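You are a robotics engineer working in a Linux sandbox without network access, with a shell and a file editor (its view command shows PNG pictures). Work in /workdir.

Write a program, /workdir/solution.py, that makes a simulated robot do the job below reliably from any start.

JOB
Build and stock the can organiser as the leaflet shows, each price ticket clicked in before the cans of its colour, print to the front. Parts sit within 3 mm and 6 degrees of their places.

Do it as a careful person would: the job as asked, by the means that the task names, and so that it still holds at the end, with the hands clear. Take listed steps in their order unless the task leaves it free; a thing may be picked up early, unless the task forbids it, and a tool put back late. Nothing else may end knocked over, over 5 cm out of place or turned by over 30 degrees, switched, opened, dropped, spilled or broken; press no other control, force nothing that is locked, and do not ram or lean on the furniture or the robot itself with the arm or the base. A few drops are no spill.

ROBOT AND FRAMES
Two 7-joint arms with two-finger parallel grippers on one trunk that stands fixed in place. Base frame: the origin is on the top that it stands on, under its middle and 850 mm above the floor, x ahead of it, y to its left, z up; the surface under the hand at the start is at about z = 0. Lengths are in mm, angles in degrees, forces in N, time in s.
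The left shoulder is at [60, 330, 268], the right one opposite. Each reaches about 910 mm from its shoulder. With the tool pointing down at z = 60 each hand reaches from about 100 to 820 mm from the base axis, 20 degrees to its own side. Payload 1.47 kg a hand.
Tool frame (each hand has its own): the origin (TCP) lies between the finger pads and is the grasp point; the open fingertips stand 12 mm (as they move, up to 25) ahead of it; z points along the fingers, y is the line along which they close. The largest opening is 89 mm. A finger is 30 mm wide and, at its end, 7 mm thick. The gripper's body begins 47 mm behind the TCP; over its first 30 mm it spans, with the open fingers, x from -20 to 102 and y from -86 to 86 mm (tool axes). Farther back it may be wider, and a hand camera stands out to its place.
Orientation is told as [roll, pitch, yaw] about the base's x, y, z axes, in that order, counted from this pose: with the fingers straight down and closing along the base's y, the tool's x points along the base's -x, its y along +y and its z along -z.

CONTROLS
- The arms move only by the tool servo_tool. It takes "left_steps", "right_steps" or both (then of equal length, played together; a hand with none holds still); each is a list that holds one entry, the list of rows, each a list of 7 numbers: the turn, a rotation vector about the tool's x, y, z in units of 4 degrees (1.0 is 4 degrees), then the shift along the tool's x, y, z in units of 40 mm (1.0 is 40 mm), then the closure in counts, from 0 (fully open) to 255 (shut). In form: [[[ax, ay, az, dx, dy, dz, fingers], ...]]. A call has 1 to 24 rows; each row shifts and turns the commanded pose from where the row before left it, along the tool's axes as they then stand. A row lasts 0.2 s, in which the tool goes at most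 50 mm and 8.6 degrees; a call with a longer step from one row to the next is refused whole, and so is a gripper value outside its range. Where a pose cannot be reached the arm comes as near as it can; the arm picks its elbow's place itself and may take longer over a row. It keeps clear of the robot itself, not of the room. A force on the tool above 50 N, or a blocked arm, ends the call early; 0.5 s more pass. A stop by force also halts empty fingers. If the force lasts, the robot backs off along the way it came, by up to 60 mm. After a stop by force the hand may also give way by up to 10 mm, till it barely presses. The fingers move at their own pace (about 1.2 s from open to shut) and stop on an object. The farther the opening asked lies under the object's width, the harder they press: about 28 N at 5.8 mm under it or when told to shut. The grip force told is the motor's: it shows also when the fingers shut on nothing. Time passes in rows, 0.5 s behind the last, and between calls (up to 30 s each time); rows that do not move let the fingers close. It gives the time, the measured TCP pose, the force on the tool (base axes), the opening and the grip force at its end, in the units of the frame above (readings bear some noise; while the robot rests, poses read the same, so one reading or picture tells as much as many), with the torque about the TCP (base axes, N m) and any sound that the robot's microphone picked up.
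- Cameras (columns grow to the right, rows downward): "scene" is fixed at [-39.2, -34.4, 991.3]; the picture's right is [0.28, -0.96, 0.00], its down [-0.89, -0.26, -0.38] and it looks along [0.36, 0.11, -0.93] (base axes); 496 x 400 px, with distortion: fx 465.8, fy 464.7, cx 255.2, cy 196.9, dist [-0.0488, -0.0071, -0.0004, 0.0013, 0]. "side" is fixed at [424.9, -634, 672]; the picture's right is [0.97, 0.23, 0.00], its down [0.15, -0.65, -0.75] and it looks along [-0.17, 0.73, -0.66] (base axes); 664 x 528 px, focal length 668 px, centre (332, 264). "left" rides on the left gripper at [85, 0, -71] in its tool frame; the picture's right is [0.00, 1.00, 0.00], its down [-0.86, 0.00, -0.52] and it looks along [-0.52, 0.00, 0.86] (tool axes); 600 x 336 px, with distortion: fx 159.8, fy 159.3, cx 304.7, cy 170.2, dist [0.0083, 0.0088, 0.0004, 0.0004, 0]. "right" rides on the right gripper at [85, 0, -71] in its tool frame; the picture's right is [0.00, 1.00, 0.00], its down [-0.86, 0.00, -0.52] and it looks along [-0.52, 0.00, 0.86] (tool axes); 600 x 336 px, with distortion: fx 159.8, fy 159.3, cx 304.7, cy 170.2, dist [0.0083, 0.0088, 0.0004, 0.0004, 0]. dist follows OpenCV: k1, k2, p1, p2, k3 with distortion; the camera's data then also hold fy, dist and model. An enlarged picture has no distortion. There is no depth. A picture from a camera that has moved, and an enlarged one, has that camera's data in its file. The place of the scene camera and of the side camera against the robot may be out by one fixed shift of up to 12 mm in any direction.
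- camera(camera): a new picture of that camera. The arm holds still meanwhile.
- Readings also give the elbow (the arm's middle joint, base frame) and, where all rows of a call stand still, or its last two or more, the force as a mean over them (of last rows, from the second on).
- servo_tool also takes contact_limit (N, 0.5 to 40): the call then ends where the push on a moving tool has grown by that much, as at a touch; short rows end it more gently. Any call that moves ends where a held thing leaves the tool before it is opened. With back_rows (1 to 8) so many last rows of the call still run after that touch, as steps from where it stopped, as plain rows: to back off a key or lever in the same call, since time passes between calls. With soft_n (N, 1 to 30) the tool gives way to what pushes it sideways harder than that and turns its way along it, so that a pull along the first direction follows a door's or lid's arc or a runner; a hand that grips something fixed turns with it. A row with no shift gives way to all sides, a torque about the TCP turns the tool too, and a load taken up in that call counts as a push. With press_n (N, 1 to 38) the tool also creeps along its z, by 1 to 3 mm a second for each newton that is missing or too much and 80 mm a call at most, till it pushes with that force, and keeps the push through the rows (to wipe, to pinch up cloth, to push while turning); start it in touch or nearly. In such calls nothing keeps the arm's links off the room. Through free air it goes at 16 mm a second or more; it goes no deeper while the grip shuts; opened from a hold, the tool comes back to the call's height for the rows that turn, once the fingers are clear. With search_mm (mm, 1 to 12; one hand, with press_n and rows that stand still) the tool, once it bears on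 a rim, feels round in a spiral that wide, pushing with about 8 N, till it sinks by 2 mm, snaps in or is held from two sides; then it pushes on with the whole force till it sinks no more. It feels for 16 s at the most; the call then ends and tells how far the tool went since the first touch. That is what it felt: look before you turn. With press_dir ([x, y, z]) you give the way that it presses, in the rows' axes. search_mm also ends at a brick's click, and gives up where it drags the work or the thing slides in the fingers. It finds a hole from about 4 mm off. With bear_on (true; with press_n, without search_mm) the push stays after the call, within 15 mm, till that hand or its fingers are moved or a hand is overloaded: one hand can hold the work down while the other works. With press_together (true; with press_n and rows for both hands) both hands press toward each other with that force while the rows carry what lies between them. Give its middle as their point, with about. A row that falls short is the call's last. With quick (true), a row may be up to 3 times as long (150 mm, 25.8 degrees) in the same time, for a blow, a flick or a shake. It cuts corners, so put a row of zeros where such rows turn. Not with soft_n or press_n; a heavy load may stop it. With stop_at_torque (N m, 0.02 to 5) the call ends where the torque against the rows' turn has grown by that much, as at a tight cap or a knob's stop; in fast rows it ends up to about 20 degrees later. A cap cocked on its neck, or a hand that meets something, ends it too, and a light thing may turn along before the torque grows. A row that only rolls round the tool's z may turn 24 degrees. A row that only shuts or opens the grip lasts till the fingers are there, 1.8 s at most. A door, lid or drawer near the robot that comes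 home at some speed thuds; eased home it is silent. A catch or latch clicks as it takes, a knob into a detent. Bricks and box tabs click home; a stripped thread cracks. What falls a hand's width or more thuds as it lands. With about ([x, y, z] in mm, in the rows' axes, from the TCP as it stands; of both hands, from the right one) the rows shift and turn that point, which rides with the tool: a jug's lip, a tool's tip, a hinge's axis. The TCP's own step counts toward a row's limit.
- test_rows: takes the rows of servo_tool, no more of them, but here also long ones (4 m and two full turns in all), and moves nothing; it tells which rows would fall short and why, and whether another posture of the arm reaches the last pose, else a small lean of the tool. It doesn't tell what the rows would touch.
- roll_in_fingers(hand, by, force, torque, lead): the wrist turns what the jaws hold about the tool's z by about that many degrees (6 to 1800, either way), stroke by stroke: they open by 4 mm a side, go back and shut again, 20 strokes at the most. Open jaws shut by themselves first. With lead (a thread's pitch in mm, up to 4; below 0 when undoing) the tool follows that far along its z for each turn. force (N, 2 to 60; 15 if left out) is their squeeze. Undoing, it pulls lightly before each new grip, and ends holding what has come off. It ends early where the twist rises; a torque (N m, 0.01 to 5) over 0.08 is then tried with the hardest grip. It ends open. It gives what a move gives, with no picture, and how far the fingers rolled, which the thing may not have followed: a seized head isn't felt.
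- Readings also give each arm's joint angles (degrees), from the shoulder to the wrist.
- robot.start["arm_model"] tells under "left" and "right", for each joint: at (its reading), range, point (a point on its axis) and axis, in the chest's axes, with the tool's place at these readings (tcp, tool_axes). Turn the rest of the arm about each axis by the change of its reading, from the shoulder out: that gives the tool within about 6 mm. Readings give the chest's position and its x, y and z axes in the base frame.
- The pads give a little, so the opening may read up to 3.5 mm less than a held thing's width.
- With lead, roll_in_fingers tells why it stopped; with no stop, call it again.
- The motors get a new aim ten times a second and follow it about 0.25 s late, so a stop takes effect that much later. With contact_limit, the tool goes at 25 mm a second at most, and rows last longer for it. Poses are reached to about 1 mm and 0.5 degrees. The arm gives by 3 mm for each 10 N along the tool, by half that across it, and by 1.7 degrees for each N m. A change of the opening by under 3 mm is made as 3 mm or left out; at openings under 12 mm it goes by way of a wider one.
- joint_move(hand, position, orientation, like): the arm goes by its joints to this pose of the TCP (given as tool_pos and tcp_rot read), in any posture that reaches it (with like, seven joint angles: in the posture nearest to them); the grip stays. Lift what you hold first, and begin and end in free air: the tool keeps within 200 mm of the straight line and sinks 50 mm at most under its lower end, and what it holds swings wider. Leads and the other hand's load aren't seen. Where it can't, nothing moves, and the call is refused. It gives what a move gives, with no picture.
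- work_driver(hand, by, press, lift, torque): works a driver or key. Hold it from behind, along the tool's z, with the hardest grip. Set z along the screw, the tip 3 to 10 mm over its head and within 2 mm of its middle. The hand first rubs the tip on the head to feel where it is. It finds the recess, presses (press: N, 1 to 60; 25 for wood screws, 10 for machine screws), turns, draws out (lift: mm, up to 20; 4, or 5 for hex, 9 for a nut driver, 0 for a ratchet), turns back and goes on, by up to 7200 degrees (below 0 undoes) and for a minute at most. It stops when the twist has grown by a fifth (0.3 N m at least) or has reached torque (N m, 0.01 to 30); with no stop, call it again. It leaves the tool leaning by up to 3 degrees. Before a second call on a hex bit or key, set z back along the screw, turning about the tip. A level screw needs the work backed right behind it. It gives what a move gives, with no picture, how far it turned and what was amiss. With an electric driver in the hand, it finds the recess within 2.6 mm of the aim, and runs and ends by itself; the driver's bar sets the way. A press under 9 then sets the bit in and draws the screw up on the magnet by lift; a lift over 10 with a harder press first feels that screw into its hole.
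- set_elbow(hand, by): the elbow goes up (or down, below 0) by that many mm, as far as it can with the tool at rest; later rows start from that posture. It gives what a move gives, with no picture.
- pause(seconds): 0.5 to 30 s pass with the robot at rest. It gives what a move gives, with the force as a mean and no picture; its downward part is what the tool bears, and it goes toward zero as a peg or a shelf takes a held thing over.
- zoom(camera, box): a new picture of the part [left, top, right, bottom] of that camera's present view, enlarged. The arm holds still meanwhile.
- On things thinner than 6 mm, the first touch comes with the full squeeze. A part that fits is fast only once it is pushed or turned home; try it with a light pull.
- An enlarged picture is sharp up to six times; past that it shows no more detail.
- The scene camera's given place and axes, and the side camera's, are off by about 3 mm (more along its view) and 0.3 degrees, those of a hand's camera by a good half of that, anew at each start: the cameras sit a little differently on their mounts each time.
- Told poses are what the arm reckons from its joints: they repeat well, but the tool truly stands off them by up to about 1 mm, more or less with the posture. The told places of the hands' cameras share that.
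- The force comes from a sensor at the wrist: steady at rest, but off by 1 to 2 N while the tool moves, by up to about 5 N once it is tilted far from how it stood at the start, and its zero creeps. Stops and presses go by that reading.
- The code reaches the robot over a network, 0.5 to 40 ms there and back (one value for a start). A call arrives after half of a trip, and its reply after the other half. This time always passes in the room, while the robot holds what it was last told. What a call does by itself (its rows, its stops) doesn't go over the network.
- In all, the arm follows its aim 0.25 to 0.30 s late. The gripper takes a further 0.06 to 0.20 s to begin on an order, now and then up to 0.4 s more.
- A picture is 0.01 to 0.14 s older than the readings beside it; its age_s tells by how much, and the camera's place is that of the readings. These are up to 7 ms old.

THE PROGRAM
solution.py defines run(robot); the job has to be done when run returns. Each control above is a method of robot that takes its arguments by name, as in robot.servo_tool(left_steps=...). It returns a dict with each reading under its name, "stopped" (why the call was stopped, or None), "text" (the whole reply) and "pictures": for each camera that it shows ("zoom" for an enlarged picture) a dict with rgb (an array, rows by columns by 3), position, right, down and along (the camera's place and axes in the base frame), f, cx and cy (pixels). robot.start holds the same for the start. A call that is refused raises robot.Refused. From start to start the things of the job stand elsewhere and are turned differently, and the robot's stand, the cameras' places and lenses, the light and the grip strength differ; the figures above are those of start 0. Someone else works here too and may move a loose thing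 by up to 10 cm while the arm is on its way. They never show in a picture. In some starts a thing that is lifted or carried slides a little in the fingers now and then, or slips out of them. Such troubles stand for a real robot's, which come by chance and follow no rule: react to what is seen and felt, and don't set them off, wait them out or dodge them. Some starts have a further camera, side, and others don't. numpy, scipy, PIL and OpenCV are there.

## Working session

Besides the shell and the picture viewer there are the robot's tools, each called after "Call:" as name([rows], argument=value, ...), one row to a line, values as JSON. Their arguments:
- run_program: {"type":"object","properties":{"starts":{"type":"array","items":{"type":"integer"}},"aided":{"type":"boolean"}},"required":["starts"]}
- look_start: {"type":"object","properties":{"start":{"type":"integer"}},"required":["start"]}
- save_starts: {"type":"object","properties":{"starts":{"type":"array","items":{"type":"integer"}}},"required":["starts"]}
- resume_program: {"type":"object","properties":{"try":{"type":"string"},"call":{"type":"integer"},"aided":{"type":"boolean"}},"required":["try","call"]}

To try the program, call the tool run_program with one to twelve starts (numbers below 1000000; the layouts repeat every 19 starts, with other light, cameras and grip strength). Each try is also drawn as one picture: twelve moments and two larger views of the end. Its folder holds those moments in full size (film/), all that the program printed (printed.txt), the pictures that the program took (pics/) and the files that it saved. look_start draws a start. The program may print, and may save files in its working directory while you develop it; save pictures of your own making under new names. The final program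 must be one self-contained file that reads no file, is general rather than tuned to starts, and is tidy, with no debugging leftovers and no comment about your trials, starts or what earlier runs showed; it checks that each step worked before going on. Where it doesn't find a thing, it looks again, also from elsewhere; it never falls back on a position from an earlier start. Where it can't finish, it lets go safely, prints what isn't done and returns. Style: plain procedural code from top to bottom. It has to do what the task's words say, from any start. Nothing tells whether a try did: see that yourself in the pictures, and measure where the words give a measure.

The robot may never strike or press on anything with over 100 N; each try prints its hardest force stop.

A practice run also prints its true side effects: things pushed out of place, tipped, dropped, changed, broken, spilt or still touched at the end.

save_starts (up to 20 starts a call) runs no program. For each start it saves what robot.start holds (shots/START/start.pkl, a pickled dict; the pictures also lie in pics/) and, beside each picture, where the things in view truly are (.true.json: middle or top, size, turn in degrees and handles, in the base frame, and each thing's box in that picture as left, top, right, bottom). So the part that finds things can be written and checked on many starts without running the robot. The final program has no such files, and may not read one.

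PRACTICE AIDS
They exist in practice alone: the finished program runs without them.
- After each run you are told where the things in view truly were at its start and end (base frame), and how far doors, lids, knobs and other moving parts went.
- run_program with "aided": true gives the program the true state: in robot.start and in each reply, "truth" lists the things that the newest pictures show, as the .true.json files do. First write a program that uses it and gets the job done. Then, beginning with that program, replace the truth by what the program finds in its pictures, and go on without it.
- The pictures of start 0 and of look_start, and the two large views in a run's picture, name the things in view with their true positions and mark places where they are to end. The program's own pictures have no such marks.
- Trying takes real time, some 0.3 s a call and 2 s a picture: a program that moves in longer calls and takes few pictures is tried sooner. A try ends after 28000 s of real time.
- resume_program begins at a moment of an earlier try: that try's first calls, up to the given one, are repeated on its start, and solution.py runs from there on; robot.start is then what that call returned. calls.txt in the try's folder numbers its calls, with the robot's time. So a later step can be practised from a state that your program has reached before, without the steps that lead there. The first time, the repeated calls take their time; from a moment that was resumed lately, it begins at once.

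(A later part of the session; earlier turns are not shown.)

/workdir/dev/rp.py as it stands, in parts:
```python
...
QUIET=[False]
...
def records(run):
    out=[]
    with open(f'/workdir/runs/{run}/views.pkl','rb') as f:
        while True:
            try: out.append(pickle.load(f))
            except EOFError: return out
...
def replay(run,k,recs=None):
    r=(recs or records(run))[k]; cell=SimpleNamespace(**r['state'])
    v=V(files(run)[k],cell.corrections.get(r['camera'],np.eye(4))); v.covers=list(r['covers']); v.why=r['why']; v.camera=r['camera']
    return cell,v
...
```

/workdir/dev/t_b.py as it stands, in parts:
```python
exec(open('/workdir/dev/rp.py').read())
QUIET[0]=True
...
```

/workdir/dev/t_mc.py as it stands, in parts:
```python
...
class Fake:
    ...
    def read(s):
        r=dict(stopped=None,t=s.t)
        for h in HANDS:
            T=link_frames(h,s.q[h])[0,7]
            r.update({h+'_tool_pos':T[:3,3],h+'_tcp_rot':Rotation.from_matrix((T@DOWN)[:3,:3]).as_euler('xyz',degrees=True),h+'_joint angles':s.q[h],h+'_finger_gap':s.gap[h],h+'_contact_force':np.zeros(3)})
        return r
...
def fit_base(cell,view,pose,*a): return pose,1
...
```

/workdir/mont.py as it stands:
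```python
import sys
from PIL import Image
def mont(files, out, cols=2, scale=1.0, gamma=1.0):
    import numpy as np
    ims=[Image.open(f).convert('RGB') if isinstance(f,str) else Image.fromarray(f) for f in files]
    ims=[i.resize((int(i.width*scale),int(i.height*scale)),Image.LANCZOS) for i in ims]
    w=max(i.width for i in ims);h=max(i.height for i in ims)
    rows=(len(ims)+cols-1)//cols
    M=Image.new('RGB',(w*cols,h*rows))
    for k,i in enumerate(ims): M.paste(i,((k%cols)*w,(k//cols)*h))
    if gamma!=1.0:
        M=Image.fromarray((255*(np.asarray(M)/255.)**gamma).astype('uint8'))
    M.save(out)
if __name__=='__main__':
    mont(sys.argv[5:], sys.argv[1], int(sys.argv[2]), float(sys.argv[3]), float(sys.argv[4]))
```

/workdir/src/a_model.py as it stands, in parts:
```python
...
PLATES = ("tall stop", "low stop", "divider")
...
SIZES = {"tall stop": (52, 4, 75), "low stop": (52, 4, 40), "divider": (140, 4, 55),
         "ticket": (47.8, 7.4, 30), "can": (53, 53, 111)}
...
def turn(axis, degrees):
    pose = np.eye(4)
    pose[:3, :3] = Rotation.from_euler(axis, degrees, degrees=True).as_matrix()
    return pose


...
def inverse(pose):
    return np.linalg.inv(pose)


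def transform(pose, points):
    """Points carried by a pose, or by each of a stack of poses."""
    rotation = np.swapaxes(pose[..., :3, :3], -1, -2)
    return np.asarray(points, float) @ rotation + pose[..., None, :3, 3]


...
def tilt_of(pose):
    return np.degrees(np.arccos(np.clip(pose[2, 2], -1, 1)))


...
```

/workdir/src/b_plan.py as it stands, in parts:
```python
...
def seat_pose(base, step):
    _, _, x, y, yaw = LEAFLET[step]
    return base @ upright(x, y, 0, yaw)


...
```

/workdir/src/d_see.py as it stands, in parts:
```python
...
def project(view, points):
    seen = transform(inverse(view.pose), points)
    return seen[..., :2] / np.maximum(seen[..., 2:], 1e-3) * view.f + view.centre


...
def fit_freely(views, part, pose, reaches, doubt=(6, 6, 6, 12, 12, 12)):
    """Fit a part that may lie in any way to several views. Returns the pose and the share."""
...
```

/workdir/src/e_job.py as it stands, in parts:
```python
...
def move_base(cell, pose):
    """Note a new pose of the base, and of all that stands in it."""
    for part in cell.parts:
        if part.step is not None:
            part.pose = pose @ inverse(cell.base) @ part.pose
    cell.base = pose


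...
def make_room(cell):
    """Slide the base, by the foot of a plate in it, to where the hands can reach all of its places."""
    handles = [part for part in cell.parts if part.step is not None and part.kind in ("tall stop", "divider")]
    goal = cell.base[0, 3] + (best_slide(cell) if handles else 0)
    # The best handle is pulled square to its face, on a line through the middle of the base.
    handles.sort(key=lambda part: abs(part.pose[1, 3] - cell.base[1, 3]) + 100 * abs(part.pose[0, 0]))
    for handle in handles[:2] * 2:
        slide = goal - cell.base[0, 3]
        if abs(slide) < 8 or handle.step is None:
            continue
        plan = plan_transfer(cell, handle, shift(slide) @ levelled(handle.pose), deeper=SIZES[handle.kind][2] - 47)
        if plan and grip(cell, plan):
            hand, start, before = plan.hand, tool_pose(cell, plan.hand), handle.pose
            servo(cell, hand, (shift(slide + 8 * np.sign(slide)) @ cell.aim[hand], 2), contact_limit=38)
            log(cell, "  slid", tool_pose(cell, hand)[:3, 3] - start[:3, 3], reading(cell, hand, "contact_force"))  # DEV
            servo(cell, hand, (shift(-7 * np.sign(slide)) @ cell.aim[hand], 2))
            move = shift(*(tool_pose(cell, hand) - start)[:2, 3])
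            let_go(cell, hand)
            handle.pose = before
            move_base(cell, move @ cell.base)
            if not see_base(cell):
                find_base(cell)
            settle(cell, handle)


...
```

```bash
cd /workdir && cat dev/t_mc.py; ls dev; ls runs/029_start122 runs/029_start122/film; grep -n "^#29[0-9] \|^#32[0-9] \|^#31[0-9] " -A1 runs/029_start122/replies.txt | cut -c1-260 | head -80
```

```text
# kinematic dry run of the job logic on random layouts: t_mc.py first last
import sys,glob,pickle,time,traceback
import numpy as np
exec(''.join(open(f).read() for f in sorted(glob.glob('/workdir/src/[a-e]_*.py'))))
_d=open('/workdir/src/z_dev.py').read(); exec(_d[:_d.index('def log(')])
LOG=[]
def log(cell,*items,verbose=False): LOG.append(' '.join(_fmt(x) for x in items))
def truth(*a): return ''
START=pickle.load(open('/workdir/shots/0/start.pkl','rb'))
class Fake:
    class Refused(Exception): pass
    def __init__(s):
        s.q={h:np.array(START[h+'_joint angles'],float) for h in HANDS}; s.gap={h:88.7 for h in HANDS}; s.t=0; s.min={h:0 for h in HANDS}
        s.start={**START,**s.read()}
    def read(s):
        r=dict(stopped=None,t=s.t)
        for h in HANDS:
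            T=link_frames(h,s.q[h])[0,7]
            r.update({h+'_tool_pos':T[:3,3],h+'_tcp_rot':Rotation.from_matrix((T@DOWN)[:3,:3]).as_euler('xyz',degrees=True),h+'_joint angles':s.q[h],h+'_finger_gap':s.gap[h],h+'_contact_force':np.zeros(3)})
        return r
    def joint_move(s,hand,position,orientation,like):
        s.t+=np.abs(s.q[hand]-like).max()/45+.5; s.q[hand]=np.array(like); return s.read()
    def pause(s,seconds): return s.read()
    def servo_tool(s,left_steps=None,right_steps=None,**k):
        h='left' if left_steps else 'right'; T=link_frames(h,s.q[h])[0,7]
        for row in (left_steps or right_steps)[0]:
            T=T@nudge([*np.multiply(row[3:6],40),*np.multiply(row[:3],4)]); s.t+=.2
            s.q[h]=np.clip(follow(h,[s.q[h]],T,3)[0][0],JOINT_LOW,JOINT_HIGH)
            g=FULL_GAP-row[6]*GAP_PER_COUNT
            if g>s.min[h]: s.min[h]=0
            s.gap[h]=max(g,s.min[h])
        s.t+=.5
        return s.read()
def shut_on(cell,hand,width):
    cell.robot.min[hand]=width; set_fingers(cell,hand,0); return True
def insert(cell,hand,seat,click):
    return come_down(cell,hand,seat@inverse(cell.held[hand].in_hand),36,0) is not None
def see_part(cell,part):
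    if part.step is not None: part.pose=seat_pose(cell.base,part.step)@shift(*RNG.normal(0,0.75 if part.kind=='can' else .3,2))@turn('z',RNG.normal(0,.3))
    return True
def see_base(cell): return True
def look(*a): return SimpleNamespace(calibrated=True)
def fit_base(cell,view,pose,*a): return pose,1
def camera_correction(*a): return np.eye(4)
def measure_part(view,part): return part.pose
def make(seed):
    global RNG
    r=RNG=np.random.default_rng(seed); cell=new_cell(Fake())
    S=np.array([r.choice([0,0,50]),r.choice([0,50,100,150,200,200])])
    rack=upright(*(S+(308,307)+r.uniform(-1,1,2)*(15,12)),16,r.uniform(-5,5))
    cell.anchor=rack[:3,3]*(1,1,0)
    cell.parts=[new_part(k,c,rack@upright(x,y,0,yaw)) for k,c,x,y,yaw in RACK_SLOTS]
    yaw=r.choice([0,0,0,90,-90,180])+r.uniform(-1,1)*r.choice([5,14])
    cell.base=upright(*(S+(r.uniform(190,340),r.uniform(35,72))),18,yaw)
    tray=upright(*(S+(300,-207)+r.uniform(-1,1,2)*(12,8)),16,r.uniform(-5,5))
    for c,x,y in (('black',-20,-72),('black',80,72),('orange',-20,72),('orange',80,0),('blue',-20,0),('blue',80,-72)):
        j=r.uniform(-17,17,2)*(r.random()<.3)*(y>0); j[1]=abs(j[1])
        cell.parts.append(new_part('can',c,tray@upright(x+j[0],y+j[1],0,r.uniform(-180,180))))
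    for c,y in (('blue',72),('black',0),('orange',-72)): cell.parts.append(new_part('ticket',c,tray@upright(-100,y,0,-90)))
    return cell,S
if __name__=='__main__':
  for seed in (range(int(sys.argv[1]),int(sys.argv[2])) if len(sys.argv)==3 else [int(sys.argv[1])]):
    cell,S=make(seed); LOG.clear(); t0=time.time(); b0=cell.base; res='ok'
    try:
        raised = cell.aim["right"].copy(); raised[[0, 2], 3] = 380, 370; servo(cell,'right',(raised,45))
        cell.rest={h:rest_posture(cell,h) for h in HANDS}
        calibrate(cell,'right'); n=len(list(islice(views_over(cell,cell.anchor+(-10,-514,66),(270,270,0)),2))); calibrate(cell,'left')
        if n<2 or len(cell.corrections)<2: res='SURVEY %d %s'%(n,list(cell.corrections))
        do_job(cell)
    except RuntimeError as e: res='FAIL %s step %s'%(e,open_steps(cell)[:1])
    except Exception: res='CRASH '+traceback.format_exc()
    notes=[l[:40] for l in LOG if any(w in l for w in('NO ','SHORT','FAILED','HANDED','fallen'))]
    costs=[float(l.split('cost ')[1].split()[0]) for l in LOG if ' cost ' in l]
    print(seed,res,'S',S,'base',_fmt(b0),'slid %.0f'%(cell.base[0,3]-b0[0,3]),'x%d'%sum('slid (' in l for l in LOG),'maxcost %.0f'%max(costs or [0]),'stopovers',sum(' cost ' in l and l.endswith('>') for l in LOG),'t %.0f cpu %.0f'%(cell.robot.t,time.time()-t0),notes[:4],flush=True)
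    if len(sys.argv)==2: print('\n'.join(l for l in LOG if not any(w in l for w in('reached','let go','check','load'))))
acc.py
end.py
h0.py
h1.py
k0.py
k1.py
ov.py
rp.py
samples.py
sum.py
t_a.py
t_b.py
t_base.py
t_c.py
t_cal.py
t_dbg.py
t_fail.py
t_find.py
t_lab.py
t_lid.py
t_lid2.py
t_mc.py
t_pick.py
t_plan.py
t_post.py
t_probe.py
t_spot.py
t_tick.py
t_tk.py
t_why.py
u.py
v_c.py
v_f.py
v_l.py
v_leaf.py
v_lid.py
v_m.py
v_s.py
v_t.py
vz.py
x1.py
x2.py
x3.py
x_drop.py
x_drop2.py
x_lift.py
x_near.py
x_probe.py
runs/029_start122:
calls.txt
film
film.png
log.txt
pics
printed.txt
replies.txt
solution.py
views.pkl

runs/029_start122/film:
00_0s.png
01_39s.png
02_62s.png
03_96s.png
04_135s.png
05_188s.png
06_239s.png
07_332s.png
08_463s.png
09_605s.png
10_673s.png
11_757s.png
5050:#290 servo_tool {'left_steps': [[[0.0, 0.0, 0.0, -1.1842378929335003e-16, 1.1842378929335003e-16, 0.09999999999999999, 255], [0.0, 0.0, 0.0, -1.1842378929335003e-16, 1.1842378929335003e-16, 0.09999999999999999, 255], [0.0, 0.0, 0.0, -1.1842378929335003e-1
5051-t: 386.7
--
5072:#291 servo_tool {'left_steps': [[[0.0, 0.0, 0.0, 0.0, 0.0, 0.0, 209]]]}
5073-t: 387.8
--
5095:#292 servo_tool {'left_steps': [[[-7.765049731389855e-19, 0.0, -3.232814883005986e-17, 0.0003054324640316963, -0.0003054319988322618, -0.1749994669200566, 209], [-7.765049731389855e-19, 0.0, -3.232814883005986e-17, 0.0003054324640316963, -0.00030543199883
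5096-t: 389.6
--
5116:#293 pause {'seconds': 0.5}
5117-t: 390.6
--
5138:#294 zoom {'camera': 'left', 'box': [185, 73, 424, 206]}
5139-2.49 times; it has an f, cx and cy of its own
5140:#295 joint_move {'hand': 'left', 'position': [324.77413985630307, 258.9724489482839, 270.0], 'orientation': [2.5444437451708134e-14, -2.5444437451708134e-14, -30.000000000000018], 'like': [-18.732474860603503, -46.20496356422467, 24.938387909896164, 144.1
5141-t: 396.4
--
5160:#296 pause {'seconds': 0.5}
5161-t: 397.4
--
5182:#297 zoom {'camera': 'left', 'box': [96, 0, 491, 221]}
5183-1.52 times; it has an f, cx and cy of its own
5184:#298 joint_move {'hand': 'left', 'position': [264.15236159139226, 223.9724489482839, 270.0000000000001], 'orientation': [0.0, 0.0, -149.99999999999994], 'like': [27.05679527486535, -51.39759122914941, 0.27167441741934795, 150.05402932355656, 0.21475823418
5185-t: 401.7
--
5204:#299 pause {'seconds': 0.5}
5205-t: 402.8
--
5381:#310 servo_tool {'left_steps': [[[0.0, 0.0, 0.0, 0.0, 0.0, 0.0, 255]]]}
5382-t: 416.1
--
5404:#311 servo_tool {'left_steps': [[[0.0, 0.0, 0.0, 0.0, 0.0, 0.0, 209]]]}
5405-t: 417.3
--
5427:#312 servo_tool {'left_steps': [[[1.209096449023529e-33, 0.0, 2.4848083448933725e-17, -7.105427357601002e-16, 7.105427357601002e-16, -0.175, 209], [1.209096449023529e-33, 0.0, 2.4848083448933725e-17, -7.105427357601002e-16, 7.105427357601002e-16, -0.175, 
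5428-t: 418.9
--
5448:#313 pause {'seconds': 0.5}
5449-t: 419.9
--
5470:#314 zoom {'camera': 'left', 'box': [237, 108, 371, 183]}
5471-4.42 times; it has an f, cx and cy of its own
5472:#315 joint_move {'hand': 'left', 'position': [390.1333333314084, 195.23390605832103, 198.00059774470762], 'orientation': [0.0, 0.0, -87.5493251402897], 'like': [16.563067433046427, -20.056577351626345, 5.304196147127442, 142.0713302168263, 2.1442108633542
5473-t: 422.1
--
5492:#316 pause {'seconds': 0.5}
5493-t: 423.1
--
5514:#317 zoom {'camera': 'left', 'box': [238, 109, 372, 183]}
5515-4.47 times; it has an f, cx and cy of its own
5516:#318 servo_tool {'left_steps': [[[0.0, 0.0, 0.0, 0.0, 0.0, 0.0, 192]]]}
5517-t: 425.2
--
5539:#319 joint_move {'hand': 'left', 'position': [390.84797026292165, 195.67007437822144, 197.9463459328813], 'orientation': [0.0, -1.2722218725854067e-14, -87.49803315481294], 'like': [16.453116816582195, -19.94884835011098, 5.307251911725729, 141.9897686054
5540-t: 426.0
--
5559:#320 pause {'seconds': 0.5}
5560-t: 427.0
--
5581:#321 zoom {'camera': 'left', 'box': [243, 108, 378, 184]}
5582-4.36 times; it has an f, cx and cy of its own
5583:#322 servo_tool {'left_steps': [[[-4.10353357346225e-16, -6.528228606756835e-17, 0.00022353807204108917, -0.0033722687611664527, -0.004494406528802131, 0.0, 192], [-1.7519442139394837e-36, 0.0, 1.1566111367150977e-17, 0.0, 0.0, 0.6081842921019527, 192], [
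5584-t: 428.7
--
5604:#323 servo_tool {'left_steps': [[[-5.8398140464649455e-37, 0.0, 3.855370455716992e-18, 7.894919286223336e-17, 0.0, 0.1, 192], [-5.8398140464649455e-37, 0.0, 3.855370455716992e-18, 7.894919286223336e-17, -2.1253696966263283e-35, 0.1, 192], [-5.839814046464
5605-t: 431.1
--
5625:#324 servo_tool {'left_steps': [[[0.0, 0.0, 0.0, 0.0, 0.0, 0.0, 255]]]}
5626-t: 432.4
--
5648:#325 servo_tool {'left_steps': [[[0.0, 0.0, 0.0, 0.0, 0.0, 0.0, 209]]]}
5649-t: 433.6
--
5671:#326 servo_tool {'left_steps': [[[-2.6279163209092255e-36, 0.0, 1.7349167050726464e-17, 0.0, 0.0, -0.175, 209], [-2.6279163209092255e-36, 0.0, 1.7349167050726464e-17, 1.9443432277164374e-56, 3.210605458673332e-38, -0.175, 209], [-1.7519442139394837e-36, 0
5672-t: 435.3
--
5692:#327 pause {'seconds': 0.5}
5693-t: 436.4
--
5714:#328 zoom {'camera': 'left', 'box': [237, 108, 371, 183]}
```

```bash
cd /workdir && pkill -f t_mc.py; export OMP_NUM_THREADS=1 OPENBLAS_NUM_THREADS=1; cat > dev/t_lean.py <<'EOF'
exec(open('/workdir/dev/rp.py').read())
run=sys.argv[1]; R=records(run); QUIET[0]=True
for k in range(int(sys.argv[2]),min(int(sys.argv[3]),len(R))):
    cell,v=replay(run,k,R)
    out=[]
    for p in sorted([p for p in cell.parts if p.step is not None and p.kind=='tall stop'],key=lambda p:p.step):
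        seat=seat_pose(cell.base,p.step)
        fits=[fit_freely([v],p,seat@turn('x',l),(2.5,1.2),(0.5,0.3,0,4,0,0.3)) for l in (0,4.5,-4.5)]
        pose,share=max(fits,key=lambda f:f[1])
        top=transform(inverse(seat)@pose,[(0,0,75)])[0]
        out.append('%d: top %5.1f sh %.2f [%s]'%(p.step,top[1],share,' '.join('%.2f'%f[1] for f in fits)) if share else '%d: -'%p.step)
    print(k,v.why,' | '.join(out))
EOF
python3 dev/t_lean.py 029_start122 56 96
```

```text
56 see_part 0: top  -0.3 sh 1.00 [1.00 0.00 0.00] | 1: - | 2: top   6.9 sh 0.89 [0.35 0.23 0.89]
57 see_base 0: top  -0.1 sh 0.93 [0.93 0.31 0.34] | 1: top   6.8 sh 0.81 [0.13 0.09 0.81] | 2: top   6.7 sh 0.74 [0.39 0.47 0.74]
58 see_part 0: top   0.3 sh 0.93 [0.93 0.29 0.45] | 1: top   5.7 sh 0.79 [0.31 0.00 0.79] | 2: top   6.1 sh 0.82 [0.73 0.62 0.82]
59 views_over 0: top   0.3 sh 0.90 [0.90 0.52 0.75] | 1: top   6.2 sh 0.89 [0.38 0.29 0.89] | 2: top   6.0 sh 0.96 [0.62 0.52 0.96]
60 views_over 0: top   0.1 sh 1.00 [1.00 0.56 0.44] | 1: top   7.2 sh 0.78 [0.32 0.24 0.78] | 2: top   6.0 sh 0.66 [0.55 0.35 0.66]
61 see_part 0: top   0.5 sh 1.00 [1.00 0.00 0.00] | 1: - | 2: top   7.6 sh 0.78 [0.27 0.00 0.78]
62 see_part 0: top   0.5 sh 1.00 [1.00 0.00 0.00] | 1: - | 2: top   7.6 sh 0.80 [0.26 0.00 0.80]
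63 see_part 0: top   0.5 sh 1.00 [1.00 0.00 0.00] | 1: - | 2: top   0.3 sh 0.98 [0.98 0.28 0.28]
64 see_part 0: top   0.6 sh 1.00 [1.00 0.00 0.00] | 1: top   7.6 sh 0.63 [0.29 0.00 0.63] | 2: -
65 see_part 0: top   0.4 sh 1.00 [1.00 0.00 0.00] | 1: top   7.5 sh 0.82 [0.28 0.00 0.82] | 2: -
66 see_part 0: top   0.4 sh 1.00 [1.00 0.00 0.00] | 1: top   0.4 sh 0.98 [0.98 0.28 0.28] | 2: -
67 see_part 0: - | 1: - | 2: -
68 see_base 0: top   0.0 sh 0.79 [0.79 0.30 0.29] | 1: top   0.0 sh 0.80 [0.80 0.19 0.36] | 2: top  -0.0 sh 1.00 [1.00 0.33 0.27]
69 see_part 0: top   0.3 sh 0.86 [0.86 0.33 0.27] | 1: top   0.3 sh 0.98 [0.98 0.28 0.40] | 2: top   0.1 sh 1.00 [1.00 0.00 0.00]
70 see_part 0: - | 1: - | 2: -
71 see_base 0: top  -0.2 sh 0.78 [0.78 0.37 0.26] | 1: top  -0.0 sh 0.86 [0.86 0.32 0.38] | 2: top  -0.0 sh 0.77 [0.77 0.25 0.24]
72 see_part 0: top   0.1 sh 1.00 [1.00 0.00 0.00] | 1: top   0.1 sh 0.86 [0.86 0.40 0.35] | 2: -
73 see_part 0: - | 1: - | 2: -
74 see_base 0: top  -0.1 sh 0.89 [0.89 0.34 0.29] | 1: top  -0.0 sh 0.77 [0.77 0.44 0.28] | 2: top  -0.5 sh 0.72 [0.72 0.31 0.32]
75 see_part 0: top   0.2 sh 0.74 [0.74 0.36 0.37] | 1: - | 2: top   7.3 sh 0.85 [0.00 0.00 0.85]
76 see_part 0: - | 1: - | 2: -
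77 see_base 0: top  -0.1 sh 0.94 [0.94 0.31 0.24] | 1: top  -0.2 sh 0.90 [0.90 0.33 0.23] | 2: top   7.0 sh 0.76 [0.00 0.17 0.76]
78 see_part 0: - | 1: - | 2: -
79 see_part 0: - | 1: - | 2: -
80 see_base 0: - | 1: top  -0.1 sh 0.68 [0.68 0.52 0.50] | 2: -
81 see_part 0: - | 1: top  -0.0 sh 0.73 [0.73 0.67 0.62] | 2: -
82 see_part 0: - | 1: top   0.7 sh 0.92 [0.92 0.00 0.00] | 2: -
83 see_base 0: top  -5.9 sh 0.80 [0.74 0.80 0.57] | 1: - | 2: top   7.2 sh 0.21 [0.10 0.00 0.21]
84 see_part 0: top   0.3 sh 0.84 [0.84 0.80 0.55] | 1: - | 2: top   7.2 sh 0.84 [0.36 0.17 0.84]
85 see_part 0: - | 1: - | 2: -
86 see_base 0: - | 1: - | 2: -
87 see_part 0: - | 1: - | 2: -
88 see_part 0: - | 1: - | 2: -
89 see_base 0: - | 1: - | 2: -
90 see_part 0: - | 1: - | 2: -
91 see_part 0: - | 1: - | 2: -
92 see_base 0: top  -6.7 sh 0.33 [0.00 0.33 0.00] | 1: - | 2: -
93 see_part 0: - | 1: - | 2: -
94 views_over 0: top  -6.1 sh 0.82 [0.71 0.82 0.65] | 1: top  -0.0 sh 0.38 [0.38 0.36 0.25] | 2: top   7.2 sh 0.64 [0.00 0.00 0.64]
95 views_over 0: top   0.1 sh 0.75 [0.75 0.00 0.34] | 1: top  -0.1 sh 0.62 [0.62 0.00 0.00] | 2: top   7.2 sh 0.73 [0.00 0.00 0.73]
```

```bash
cd /workdir && export OMP_NUM_THREADS=1 OPENBLAS_NUM_THREADS=1; cat dev/v_l.py | head -30; python3 dev/v_l.py 2 029_start122:73 029_start122:74 029_start122:75 029_start122:71; awk '/^#37[4-9] |^#38[0-9] |^#390 /{p=1} /^#391 /{p=0} p' runs/029_start122/replies.txt | grep -E "^#|left_tool_pos|left_tcp_rot|left_contact|left_finger_gap|left_wrist|stopp" | cut -c1-130 | paste -sd' ' | sed 's/ #/\n#/g' | sed 's/{.*left_tool_pos/ pos/' | cut -c1-300
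```

```text
exec(open('/workdir/dev/rp.py').read())
from PIL import Image
ims=[]
for a in sys.argv[2:]:
    run,k=a.split(':'); ims.append(draw(V(files(run)[int(k)]),[],1,.7))
n=int(sys.argv[1]); ims=[cv2.resize(i,(440,246)) for i in ims]; ims+=[ims[0]*0]*(-len(ims)%n)
Image.fromarray(np.vstack([np.hstack(ims[j:j+n]) for j in range(0,len(ims),n)])).save('v/a.png')
#374 zoom {'camera': 'left', 'box': [233, 98, 374, 177]}
#375 servo_tool  pos: [281.4, -78.5, 159.3] left_tcp_rot: [0.0, 0.0, -121.8] left_contact_force: [0.5, -0.1, 1.2] left_wrist_torque: [-0.02, 0.08, 0.01] left_finger_gap: 64.4
#376 servo_tool  pos: [280.6, -78.9, 123.0] left_tcp_rot: [0.1, 0.0, -121.8] left_contact_force: [0.3, 0.3, 0.4] left_wrist_torque: [-0.05, 0.06, 0.02] left_finger_gap: 64.4
#377 servo_tool  pos: [280.5, -78.9, 123.0] left_tcp_rot: [0.1, 0.0, -121.8] left_contact_force: [0.0, 0.3, 0.5] left_wrist_torque: [-0.03, 0.06, 0.02] left_finger_gap: 52.8
#378 servo_tool  pos: [280.5, -78.9, 123.0] left_tcp_rot: [0.0, 0.0, -121.8] left_contact_force: [0.0, 0.4, 0.5] left_wrist_torque: [-0.04, 0.07, 0.02] left_finger_gap: 52.8
#379 servo_tool  pos: [280.7, -78.9, 258.4] left_tcp_rot: [0.0, 0.1, -121.8] left_contact_force: [0.3, 0.3, -2.0] left_wrist_torque: [-0.05, 0.05, 0.01] left_finger_gap: 52.8
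#380 joint_move  pos: [383.8, 134.4, 272.8] left_tcp_rot: [-0.1, 1.2, -119.7] left_contact_force: [0.2, -0.1, -1.7] left_wrist_torque: [0.0, 0.04, 0.02] left_finger_gap: 52.8
#381 joint_move  pos: [353.7, 325.4, 259.6] left_tcp_rot: [-0.1, 0.1, -118.2] left_contact_force: [0.6, 0.1, -1.8] left_wrist_torque: [-0.02, 0.09, 0.02] left_finger_gap: 52.8
#382 pause  pos: [354.1, 325.1, 260.0] left_tcp_rot: [-0.1, 0.0, -118.3] left_contact_force: [0.3, -0.2, -1.7] left_wrist_torque: [0.02, 0.05, 0.01] left_finger_gap: 52.8
#383 zoom {'camera': 'left', 'box': [173, 81, 430, 225]}
#384 servo_tool  pos: [354.5, 326.0, 225.3] left_tcp_rot: [0.0, 0.0, -118.3] left_contact_force: [0.2, 0.1, -1.8] left_wrist_torque: [-0.03, 0.03, 0.02] left_finger_gap: 52.8
#385 servo_tool  pos: [353.7, 326.3, 129.3] left_tcp_rot: [-0.1, 0.0, -118.3] left_contact_force: [0.4, 0.2, -1.9] left_wrist_torque: [-0.03, 0.06, 0.02] left_finger_gap: 52.8
#386 servo_tool  pos: [353.4, 326.1, 124.7] left_tcp_rot: [-0.1, 0.0, -118.3] left_contact_force: [0.4, 0.0, -1.7] left_wrist_torque: [-0.02, 0.06, 0.02] left_finger_gap: 52.8 stopped in row 3 (left hand): the force on the tool changed by as much as was asked; the commanded pose now lies on the row'
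#387 servo_tool  pos: [354.0, 326.2, 124.8] left_tcp_rot: [-0.1, 0.0, -118.3] left_contact_force: [0.2, 0.2, 0.3] left_wrist_torque: [-0.04, 0.04, 0.01] left_finger_gap: 59.1
#388 servo_tool  pos: [353.4, 326.0, 259.8] left_tcp_rot: [0.0, 0.1, -118.3] left_contact_force: [0.6, 0.3, 0.2] left_wrist_torque: [-0.05, 0.1, 0.01] left_finger_gap: 59.1
#389 pause  pos: [353.8, 326.0, 259.4] left_tcp_rot: [-0.1, 0.0, -118.3] left_contact_force: [0.3, 0.2, 0.1] left_wrist_torque: [-0.04, 0.06, 0.01] left_finger_gap: 59.1
#390 zoom {'camera': 'left', 'box': [234, 98, 374, 176]}
```

View /workdir/v/a.png

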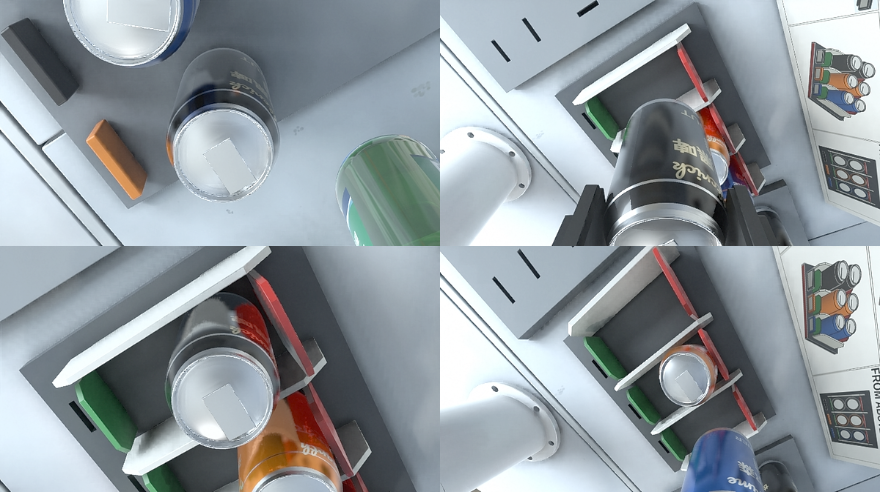

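```bash
cd /workdir && export OMP_NUM_THREADS=1 OPENBLAS_NUM_THREADS=1; cat > dev/t_lean2.py <<'EOF'
exec(open('/workdir/dev/rp.py').read())
QUIET[0]=True
rows=[]
for run in sys.argv[1:]:
    R=records(run)
    for k,r in enumerate(R):
        if r['why'] not in('see_part','views_over'): continue
        st=r['state']
        seated=[p for p in st['parts'] if p.step is not None]
        if not seated: continue
        cell,v=replay(run,k,R)
        if r['why']=='see_part':
            c=np.array(v.image.shape[1::-1])/2
            p=min(cell.parts,key=lambda p:np.linalg.norm(project(v,transform(p.pose,[(0,0,SIZES[p.kind][2]/2)]))[0]-c))
            parts=[p] if p.step is not None and p.kind in PLATES else []
        else:
            pose,share=fit_base(cell,v,cell.base)
            if share<.45: continue
            move_base(cell,pose)
            cans=any(p.kind=='can' for p in seated)
            parts=[p for p in cell.parts if p.step is not None and (p.kind=='tall stop' or p.kind in PLATES and not cans)]
        for p in parts:
            seat=seat_pose(cell.base,p.step); h=SIZES[p.kind][2]
            A=[fit_freely([v],p,seat@turn('x',l),(2.5,1.2),(0.5,0.3,0,4,0,0.3)) for l in (0,4.5,-4.5)]
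            B=[fit_freely([v],p,seat@turn('x',l),(5,2.5,1.2),(9,9,0,3,0,9)) for l in (0,4.5,-4.5)]
            a=max(A,key=lambda f:f[1]); b=max(B,key=lambda f:f[1])
            top=lambda f:transform(inverse(seat)@f[0],[(0,0,h)])[0][1]
            flag=abs(top(a))>2.5 or a[1]<.8 or b[1]>a[1]+.08
            rows.append(flag)
            if flag: print(run[-3:],k,r['why'][:4],'cans' if any(q.kind=='can' for q in seated) else '',p.step,'con top %.1f [%s]'%(top(a),' '.join('%.2f'%f[1] for f in A)),'free top %.1f tilt %.1f sh %.2f'%(top(b),tilt_of(b[0]),b[1]),flush=True)
print(len(rows),sum(rows))
EOF
(python3 dev/t_lean2.py 029_start{112,113,114,115,116,117} > v/l1.txt &  python3 dev/t_lean2.py 029_start{118,122,123,126,127,130} > v/l2.txt; wait); cat v/l1.txt v/l2.txt | head -170
```

```text
112 49 see_  0 con top 0.8 [0.91 0.27 0.00] free top 0.7 tilt 0.2 sh 1.00
112 52 view  2 con top 7.1 [0.58 0.58 0.93] free top 6.6 tilt 4.9 sh 0.95
112 52 view  1 con top 6.4 [0.28 0.21 0.74] free top 6.8 tilt 5.5 sh 0.97
112 53 view  2 con top -0.0 [0.72 0.50 0.62] free top -5.4 tilt 4.2 sh 0.78
112 53 view  1 con top 7.4 [0.29 0.22 0.57] free top 5.4 tilt 4.9 sh 0.62
112 53 view  5 con top -0.0 [0.71 0.45 0.44] free top 0.0 tilt 0.2 sh 0.84
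112 53 view  3 con top -0.2 [0.75 0.41 0.35] free top -0.3 tilt 0.8 sh 0.88
112 54 see_  2 con top 7.2 [0.36 0.00 0.84] free top 7.1 tilt 5.0 sh 0.92
112 55 see_  2 con top 7.1 [0.21 0.00 0.60] free top 7.0 tilt 4.0 sh 0.92
112 57 see_  1 con top 7.6 [0.21 0.00 0.62] free top 7.6 tilt 4.9 sh 0.89
112 58 see_  1 con top 3.8 [0.26 0.00 0.27] free top 7.6 tilt 4.0 sh 0.94
112 87 view cans 2 con top 0.0 [0.00 0.00 0.00] free top 0.0 tilt 0.0 sh 0.00
112 87 view cans 1 con top -0.0 [0.00 0.00 0.00] free top -0.0 tilt 0.0 sh 0.00
112 87 view cans 0 con top 0.0 [0.00 0.00 0.00] free top 0.0 tilt 0.0 sh 0.00
112 88 view cans 2 con top 0.3 [0.62 0.00 0.03] free top 0.4 tilt 3.4 sh 0.80
112 88 view cans 1 con top 0.0 [0.00 0.00 0.00] free top 0.0 tilt 0.0 sh 0.00
112 88 view cans 0 con top 0.2 [0.70 0.39 0.31] free top 0.2 tilt 0.5 sh 0.72
113 54 view  5 con top -0.7 [0.66 0.58 0.28] free top -0.6 tilt 1.3 sh 0.80
113 54 view  4 con top -0.6 [0.59 0.54 0.35] free top -1.0 tilt 1.5 sh 0.64
113 55 view  2 con top 0.2 [0.85 0.23 0.92] free top -0.2 tilt 1.4 sh 1.00
113 55 view  1 con top -0.2 [0.77 0.24 0.65] free top -0.3 tilt 0.5 sh 0.78
113 55 view  0 con top 0.4 [0.70 0.14 0.59] free top 0.5 tilt 0.6 sh 0.84
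113 55 view  5 con top -0.7 [0.88 0.83 0.52] free top -0.9 tilt 0.8 sh 0.96
113 55 view  4 con top -0.7 [0.67 0.62 0.35] free top -0.9 tilt 0.3 sh 0.84
113 55 view  3 con top -1.1 [0.63 0.68 0.30] free top -1.2 tilt 2.9 sh 0.76
113 55 view  6 con top -4.1 [0.38 0.40 0.35] free top -5.1 tilt 5.0 sh 0.46
113 86 view cans 0 con top 0.2 [0.82 0.34 0.36] free top 0.2 tilt 0.0 sh 0.94
113 87 view cans 1 con top 0.1 [0.77 0.00 0.00] free top 0.3 tilt 0.3 sh 0.95
113 87 view cans 0 con top 0.3 [0.70 0.00 0.57] free top 0.4 tilt 1.0 sh 0.82
114 57 view  2 con top -0.2 [0.76 0.39 0.49] free top -0.1 tilt 0.3 sh 0.84
114 57 view  5 con top 0.1 [0.79 0.34 0.34] free top -0.2 tilt 1.3 sh 0.91
114 58 view  0 con top -0.2 [0.83 0.32 0.42] free top -0.2 tilt 0.3 sh 0.95
114 58 view  5 con top -0.2 [0.77 0.65 0.36] free top -0.2 tilt 0.3 sh 0.81
114 85 view cans 2 con top -0.0 [0.00 0.00 0.00] free top -0.0 tilt 0.0 sh 0.00
114 85 view cans 0 con top -0.0 [0.00 0.00 0.00] free top -0.0 tilt 0.0 sh 0.00
114 86 view cans 2 con top 0.0 [0.00 0.00 0.00] free top 0.0 tilt 0.0 sh 0.00
114 86 view cans 1 con top 0.0 [0.00 0.00 0.00] free top 0.0 tilt 0.0 sh 0.00
114 86 view cans 0 con top 0.0 [0.00 0.00 0.00] free top 0.0 tilt 0.0 sh 0.00
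114 87 view cans 2 con top 0.0 [0.00 0.00 0.00] free top 0.0 tilt 0.0 sh 0.00
114 87 view cans 1 con top 0.0 [0.00 0.00 0.00] free top 0.0 tilt 0.0 sh 0.00
114 87 view cans 0 con top 0.0 [0.00 0.00 0.00] free top 0.0 tilt 0.0 sh 0.00
114 93 view cans 2 con top 4.6 [0.00 0.00 0.26] free top 0.0 tilt 0.0 sh 0.00
114 93 view cans 1 con top 0.0 [0.00 0.00 0.00] free top 0.0 tilt 0.0 sh 0.00
114 93 view cans 0 con top 0.0 [0.00 0.00 0.00] free top 0.0 tilt 0.0 sh 0.00
114 94 view cans 2 con top -0.5 [0.69 0.37 0.32] free top -0.3 tilt 0.6 sh 0.65
115 21 see_  0 con top -4.4 [0.44 0.98 0.13] free top -4.1 tilt 3.2 sh 1.00
115 22 see_  0 con top -4.0 [0.47 1.00 0.18] free top -3.9 tilt 3.1 sh 1.00
115 51 view  2 con top -0.6 [0.79 0.34 0.31] free top -0.6 tilt 0.9 sh 0.82
115 51 view  1 con top -0.4 [0.77 0.37 0.58] free top -0.6 tilt 0.5 sh 0.80
115 51 view  3 con top 0.1 [0.78 0.38 0.38] free top -0.2 tilt 0.1 sh 0.76
115 81 view cans 2 con top -1.2 [0.53 0.00 0.00] free top -1.8 tilt 4.1 sh 0.65
115 81 view cans 1 con top -0.0 [0.00 0.00 0.00] free top -0.0 tilt 0.0 sh 0.00
115 81 view cans 0 con top 0.0 [0.00 0.00 0.00] free top 0.0 tilt 0.0 sh 0.00
115 82 view cans 2 con top -0.4 [0.78 0.42 0.30] free top -0.3 tilt 0.6 sh 0.80
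116 54 view  2 con top 0.4 [0.61 0.29 0.72] free top 0.4 tilt 1.1 sh 0.89
116 55 view  5 con top -0.4 [0.85 0.82 0.50] free top -0.3 tilt 0.9 sh 0.98
116 55 view  4 con top -0.2 [0.69 0.67 0.37] free top -0.1 tilt 0.9 sh 0.76
116 55 view  3 con top -0.2 [0.68 0.53 0.27] free top -0.1 tilt 4.4 sh 0.92
116 55 view  6 con top 0.0 [0.65 0.38 0.35] free top 0.2 tilt 0.5 sh 0.72
116 86 view cans 1 con top 0.2 [0.67 0.00 0.68] free top -0.3 tilt 0.3 sh 0.67
116 86 view cans 0 con top -0.1 [0.70 0.22 0.54] free top -0.0 tilt 3.1 sh 0.75
116 87 view cans 2 con top 0.1 [0.67 0.21 0.67] free top 0.2 tilt 3.2 sh 0.79
116 87 view cans 1 con top -0.1 [0.62 0.45 0.43] free top 0.2 tilt 2.9 sh 0.70
117 53 see_  0 con top 7.2 [0.31 0.00 0.83] free top 7.1 tilt 5.1 sh 1.00
117 54 see_  0 con top 7.0 [0.32 0.00 0.86] free top 7.0 tilt 5.0 sh 0.92
117 56 view  2 con top 6.7 [0.63 0.53 0.96] free top 6.6 tilt 4.6 sh 1.00
117 56 view  1 con top 4.7 [0.35 0.25 0.74] free top 4.2 tilt 2.8 sh 0.90
117 56 view  4 con top 0.4 [0.77 0.52 0.38] free top 0.4 tilt 0.8 sh 0.88
117 57 view  2 con top 6.1 [0.52 0.32 0.70] free top 2.9 tilt 2.3 sh 0.80
117 57 view  1 con top 5.1 [0.43 0.20 0.79] free top 5.1 tilt 4.1 sh 0.81
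117 57 view  5 con top 0.0 [0.79 0.52 0.36] free top -0.0 tilt 0.3 sh 0.87
117 57 view  3 con top -0.0 [0.74 0.34 0.39] free top -0.0 tilt 0.2 sh 0.81
117 58 see_  1 con top 5.3 [0.31 0.00 0.91] free top 5.2 tilt 3.4 sh 1.00
117 86 view cans 2 con top 7.3 [0.00 0.00 0.90] free top 7.4 tilt 5.6 sh 0.91
117 86 view cans 1 con top 5.4 [0.67 0.68 0.86] free top 4.4 tilt 0.3 sh 0.86
117 86 view cans 0 con top -6.2 [0.23 0.36 0.13] free top 2.2 tilt 4.5 sh 1.00
117 87 view cans 2 con top 7.4 [0.00 0.00 0.81] free top 7.4 tilt 5.7 sh 0.83
117 87 view cans 1 con top -0.0 [0.00 0.00 0.00] free top -0.0 tilt 0.0 sh 0.00
117 87 view cans 0 con top 0.5 [0.72 0.19 0.25] free top 0.5 tilt 1.6 sh 0.72
240 79
118 56 view  4 con top 0.4 [0.79 0.60 0.37] free top 0.5 tilt 1.1 sh 0.91
118 56 view  3 con top 0.5 [0.88 0.33 0.66] free top 0.4 tilt 1.0 sh 1.00
118 57 view  2 con top 0.3 [0.64 0.62 0.54] free top 0.2 tilt 0.3 sh 1.00
118 57 view  5 con top -0.1 [0.76 0.45 0.46] free top 0.1 tilt 0.3 sh 0.81
118 85 view cans 2 con top 0.0 [0.00 0.00 0.00] free top 0.0 tilt 0.0 sh 0.00
118 85 view cans 1 con top 0.0 [0.48 0.36 0.35] free top -1.4 tilt 4.1 sh 0.85
118 85 view cans 0 con top 0.9 [0.23 0.00 0.17] free top -8.4 tilt 4.0 sh 1.00
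118 86 view cans 2 con top 0.1 [0.67 0.00 0.00] free top 0.2 tilt 4.1 sh 0.71
118 86 view cans 1 con top -0.3 [0.57 0.04 0.19] free top -0.1 tilt 0.1 sh 0.57
118 86 view cans 0 con top 0.2 [0.74 0.09 0.00] free top 0.2 tilt 0.3 sh 0.77
122 40 see_  0 con top 7.1 [0.58 0.09 1.00] free top 7.1 tilt 5.5 sh 1.00
122 41 see_  0 con top 7.0 [0.57 0.17 1.00] free top 7.0 tilt 5.5 sh 1.00
122 59 view  2 con top 6.4 [0.62 0.53 1.00] free top 6.2 tilt 4.3 sh 1.00
122 59 view  1 con top 6.7 [0.36 0.28 0.91] free top 6.7 tilt 4.8 sh 0.91
122 59 view  4 con top 0.1 [0.83 0.68 0.42] free top -1.8 tilt 6.5 sh 0.98
122 60 view  2 con top 5.9 [0.55 0.30 0.66] free top 8.1 tilt 6.3 sh 0.68
122 60 view  1 con top 7.2 [0.30 0.24 0.78] free top 7.2 tilt 5.5 sh 0.83
122 61 see_  2 con top 7.6 [0.27 0.00 0.78] free top 7.6 tilt 5.4 sh 0.96
122 62 see_  2 con top 7.6 [0.26 0.00 0.80] free top 7.6 tilt 5.4 sh 0.92
122 64 see_  1 con top 7.6 [0.29 0.00 0.63] free top 7.6 tilt 5.3 sh 0.91
122 65 see_  1 con top 7.5 [0.28 0.00 0.82] free top 7.5 tilt 5.3 sh 0.92
122 94 view cans 2 con top 7.5 [0.00 0.00 0.71] free top 7.6 tilt 4.5 sh 1.00
122 94 view cans 1 con top -5.9 [0.48 0.50 0.38] free top -5.9 tilt 4.5 sh 0.55
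122 94 view cans 0 con top -6.2 [0.71 0.86 0.65] free top -7.3 tilt 4.7 sh 0.91
122 95 view cans 2 con top 7.4 [0.00 0.00 0.75] free top 7.4 tilt 5.9 sh 0.74
122 95 view cans 1 con top 0.1 [0.64 0.00 0.16] free top 0.4 tilt 0.6 sh 0.65
122 95 view cans 0 con top 0.3 [0.74 0.00 0.34] free top 0.3 tilt 0.0 sh 0.75
123 54 view  2 con top -0.7 [0.72 0.37 0.43] free top -1.0 tilt 1.2 sh 0.90
123 54 view  4 con top 0.5 [0.74 0.46 0.29] free top 0.6 tilt 1.0 sh 0.89
123 55 view  2 con top -0.5 [0.71 0.58 0.32] free top -0.1 tilt 2.2 sh 0.91
123 55 view  5 con top -0.9 [0.61 0.73 0.24] free top -0.9 tilt 1.3 sh 0.81
123 83 view cans 2 con top -0.4 [0.50 0.00 0.00] free top 0.3 tilt 0.2 sh 0.50
123 83 view cans 1 con top 0.0 [0.00 0.00 0.00] free top 0.0 tilt 0.0 sh 0.00
123 83 view cans 0 con top 0.0 [0.00 0.00 0.00] free top 0.1 tilt 0.0 sh 0.44
123 84 view cans 2 con top -0.7 [0.55 0.43 0.28] free top 1.1 tilt 2.6 sh 0.77
123 84 view cans 0 con top -0.2 [0.62 0.37 0.22] free top 2.9 tilt 1.7 sh 0.80
126 40 see_  2 con top -0.2 [0.80 0.15 0.28] free top -0.9 tilt 0.9 sh 0.95
126 54 view  2 con top -0.0 [0.84 0.34 0.33] free top 0.0 tilt 0.0 sh 1.00
126 54 view  3 con top -0.2 [0.78 0.70 0.35] free top -0.2 tilt 0.4 sh 0.84
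126 55 view  2 con top -0.2 [0.62 0.25 0.33] free top -0.4 tilt 0.7 sh 0.81
126 55 view  5 con top 0.0 [0.74 0.67 0.41] free top 0.1 tilt 0.4 sh 0.76
126 55 view  4 con top 0.2 [0.79 0.64 0.52] free top 0.2 tilt 0.1 sh 0.84
126 55 view  3 con top 0.2 [0.75 0.31 0.41] free top 0.2 tilt 0.0 sh 0.75
126 87 view cans 1 con top 0.0 [0.00 0.00 0.00] free top 0.0 tilt 0.0 sh 0.00
126 87 view cans 0 con top 0.0 [0.53 0.32 0.53] free top 0.1 tilt 4.5 sh 0.72
126 88 view cans 2 con top 0.0 [0.00 0.00 0.00] free top 0.0 tilt 0.0 sh 0.00
126 88 view cans 1 con top 0.0 [0.00 0.00 0.00] free top 0.0 tilt 0.0 sh 0.00
126 88 view cans 0 con top -0.2 [0.60 0.00 0.00] free top -0.2 tilt 3.7 sh 0.82
127 34 view  2 con top -6.0 [0.00 0.53 0.00] free top 4.9 tilt 4.1 sh 0.88
127 35 view  2 con top -0.0 [0.00 0.00 0.00] free top -0.0 tilt 0.0 sh 0.00
127 35 view  1 con top 0.3 [0.52 0.45 0.40] free top 0.9 tilt 1.0 sh 0.76
127 35 view  0 con top -0.2 [0.82 0.68 0.32] free top -0.4 tilt 0.3 sh 1.00
127 36 view  2 con top 5.6 [0.77 0.52 1.00] free top 0.6 tilt 0.2 sh 1.00
127 36 view  1 con top -6.1 [0.83 0.83 0.68] free top 1.2 tilt 0.3 sh 1.00
127 36 view  0 con top 0.0 [0.00 0.00 0.00] free top 0.0 tilt 0.0 sh 0.00
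127 37 view  2 con top 0.6 [0.71 0.29 0.30] free top 0.5 tilt 0.4 sh 0.80
127 59 view  2 con top 0.6 [0.76 0.44 0.68] free top 0.7 tilt 0.2 sh 0.81
127 59 view  0 con top 0.4 [0.65 0.29 0.39] free top 0.6 tilt 0.9 sh 0.88
127 59 view  4 con top -0.6 [0.71 0.78 0.43] free top -0.5 tilt 0.8 sh 0.89
127 59 view  9 con top 0.3 [0.90 0.34 0.78] free top 0.1 tilt 1.4 sh 1.00
127 59 view  6 con top -0.1 [0.77 0.57 0.56] free top -0.1 tilt 0.1 sh 0.77
127 60 view  2 con top 0.5 [0.86 0.27 0.46] free top 0.3 tilt 0.1 sh 0.98
127 60 view  1 con top 0.2 [0.57 0.29 0.42] free top 0.0 tilt 0.1 sh 0.87
127 60 view  5 con top -0.4 [0.79 0.50 0.43] free top -0.4 tilt 1.2 sh 0.83
127 60 view  4 con top -0.4 [0.89 0.70 0.50] free top -0.5 tilt 1.0 sh 1.00
127 60 view  3 con top -0.7 [0.62 0.39 0.37] free top -0.6 tilt 0.1 sh 0.83
127 88 view cans 2 con top 1.5 [0.00 0.00 0.64] free top 1.4 tilt 4.2 sh 0.82
127 88 view cans 1 con top 0.0 [0.00 0.00 0.00] free top 0.0 tilt 0.0 sh 0.00
127 88 view cans 0 con top 0.7 [0.68 0.00 0.57] free top 1.2 tilt 4.3 sh 0.70
127 89 view cans 2 con top 0.0 [0.00 0.00 0.00] free top 0.0 tilt 0.0 sh 0.00
127 89 view cans 1 con top 0.0 [0.00 0.00 0.00] free top 0.0 tilt 0.0 sh 0.00
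127 89 view cans 0 con top 0.0 [0.00 0.00 0.00] free top 0.0 tilt 0.0 sh 0.00
130 31 view  0 con top -0.2 [0.83 0.46 0.50] free top 0.1 tilt 0.3 sh 0.93
130 60 view  2 con top 0.3 [0.71 0.23 0.42] free top -0.5 tilt 5.7 sh 0.84
130 60 view  0 con top 0.3 [0.62 0.18 0.47] free top 0.3 tilt 4.1 sh 0.87
130 60 view  3 con top -1.4 [0.61 0.67 0.25] free top -0.9 tilt 1.1 sh 0.93
130 60 view  1 con top 0.3 [0.49 0.22 0.62] free top 0.1 tilt 3.8 sh 0.86
130 61 view  5 con top -0.4 [0.63 0.40 0.37] free top -0.5 tilt 1.8 sh 0.79
130 61 view  3 con top -0.4 [0.70 0.38 0.36] free top -0.2 tilt 0.2 sh 0.72
130 61 view  1 con top 0.4 [0.61 0.32 0.34] free top 0.6 tilt 0.5 sh 1.00
130 90 view cans 2 con top 0.0 [0.00 0.00 0.00] free top 0.0 tilt 0.0 sh 0.00
130 90 view cans 0 con top 0.2 [0.55 0.00 0.28] free top 0.3 tilt 4.3 sh 0.57
130 90 view cans 1 con top 0.0 [0.00 0.00 0.00] free top 0.0 tilt 0.0 sh 0.00
130 91 view cans 0 con top 0.0 [0.00 0.00 0.00] free top 0.0 tilt 0.0 sh 0.00
130 91 view cans 1 con top 0.0 [0.00 0.00 0.00] free top 0.0 tilt 0.0 sh 0.00
247 85
```

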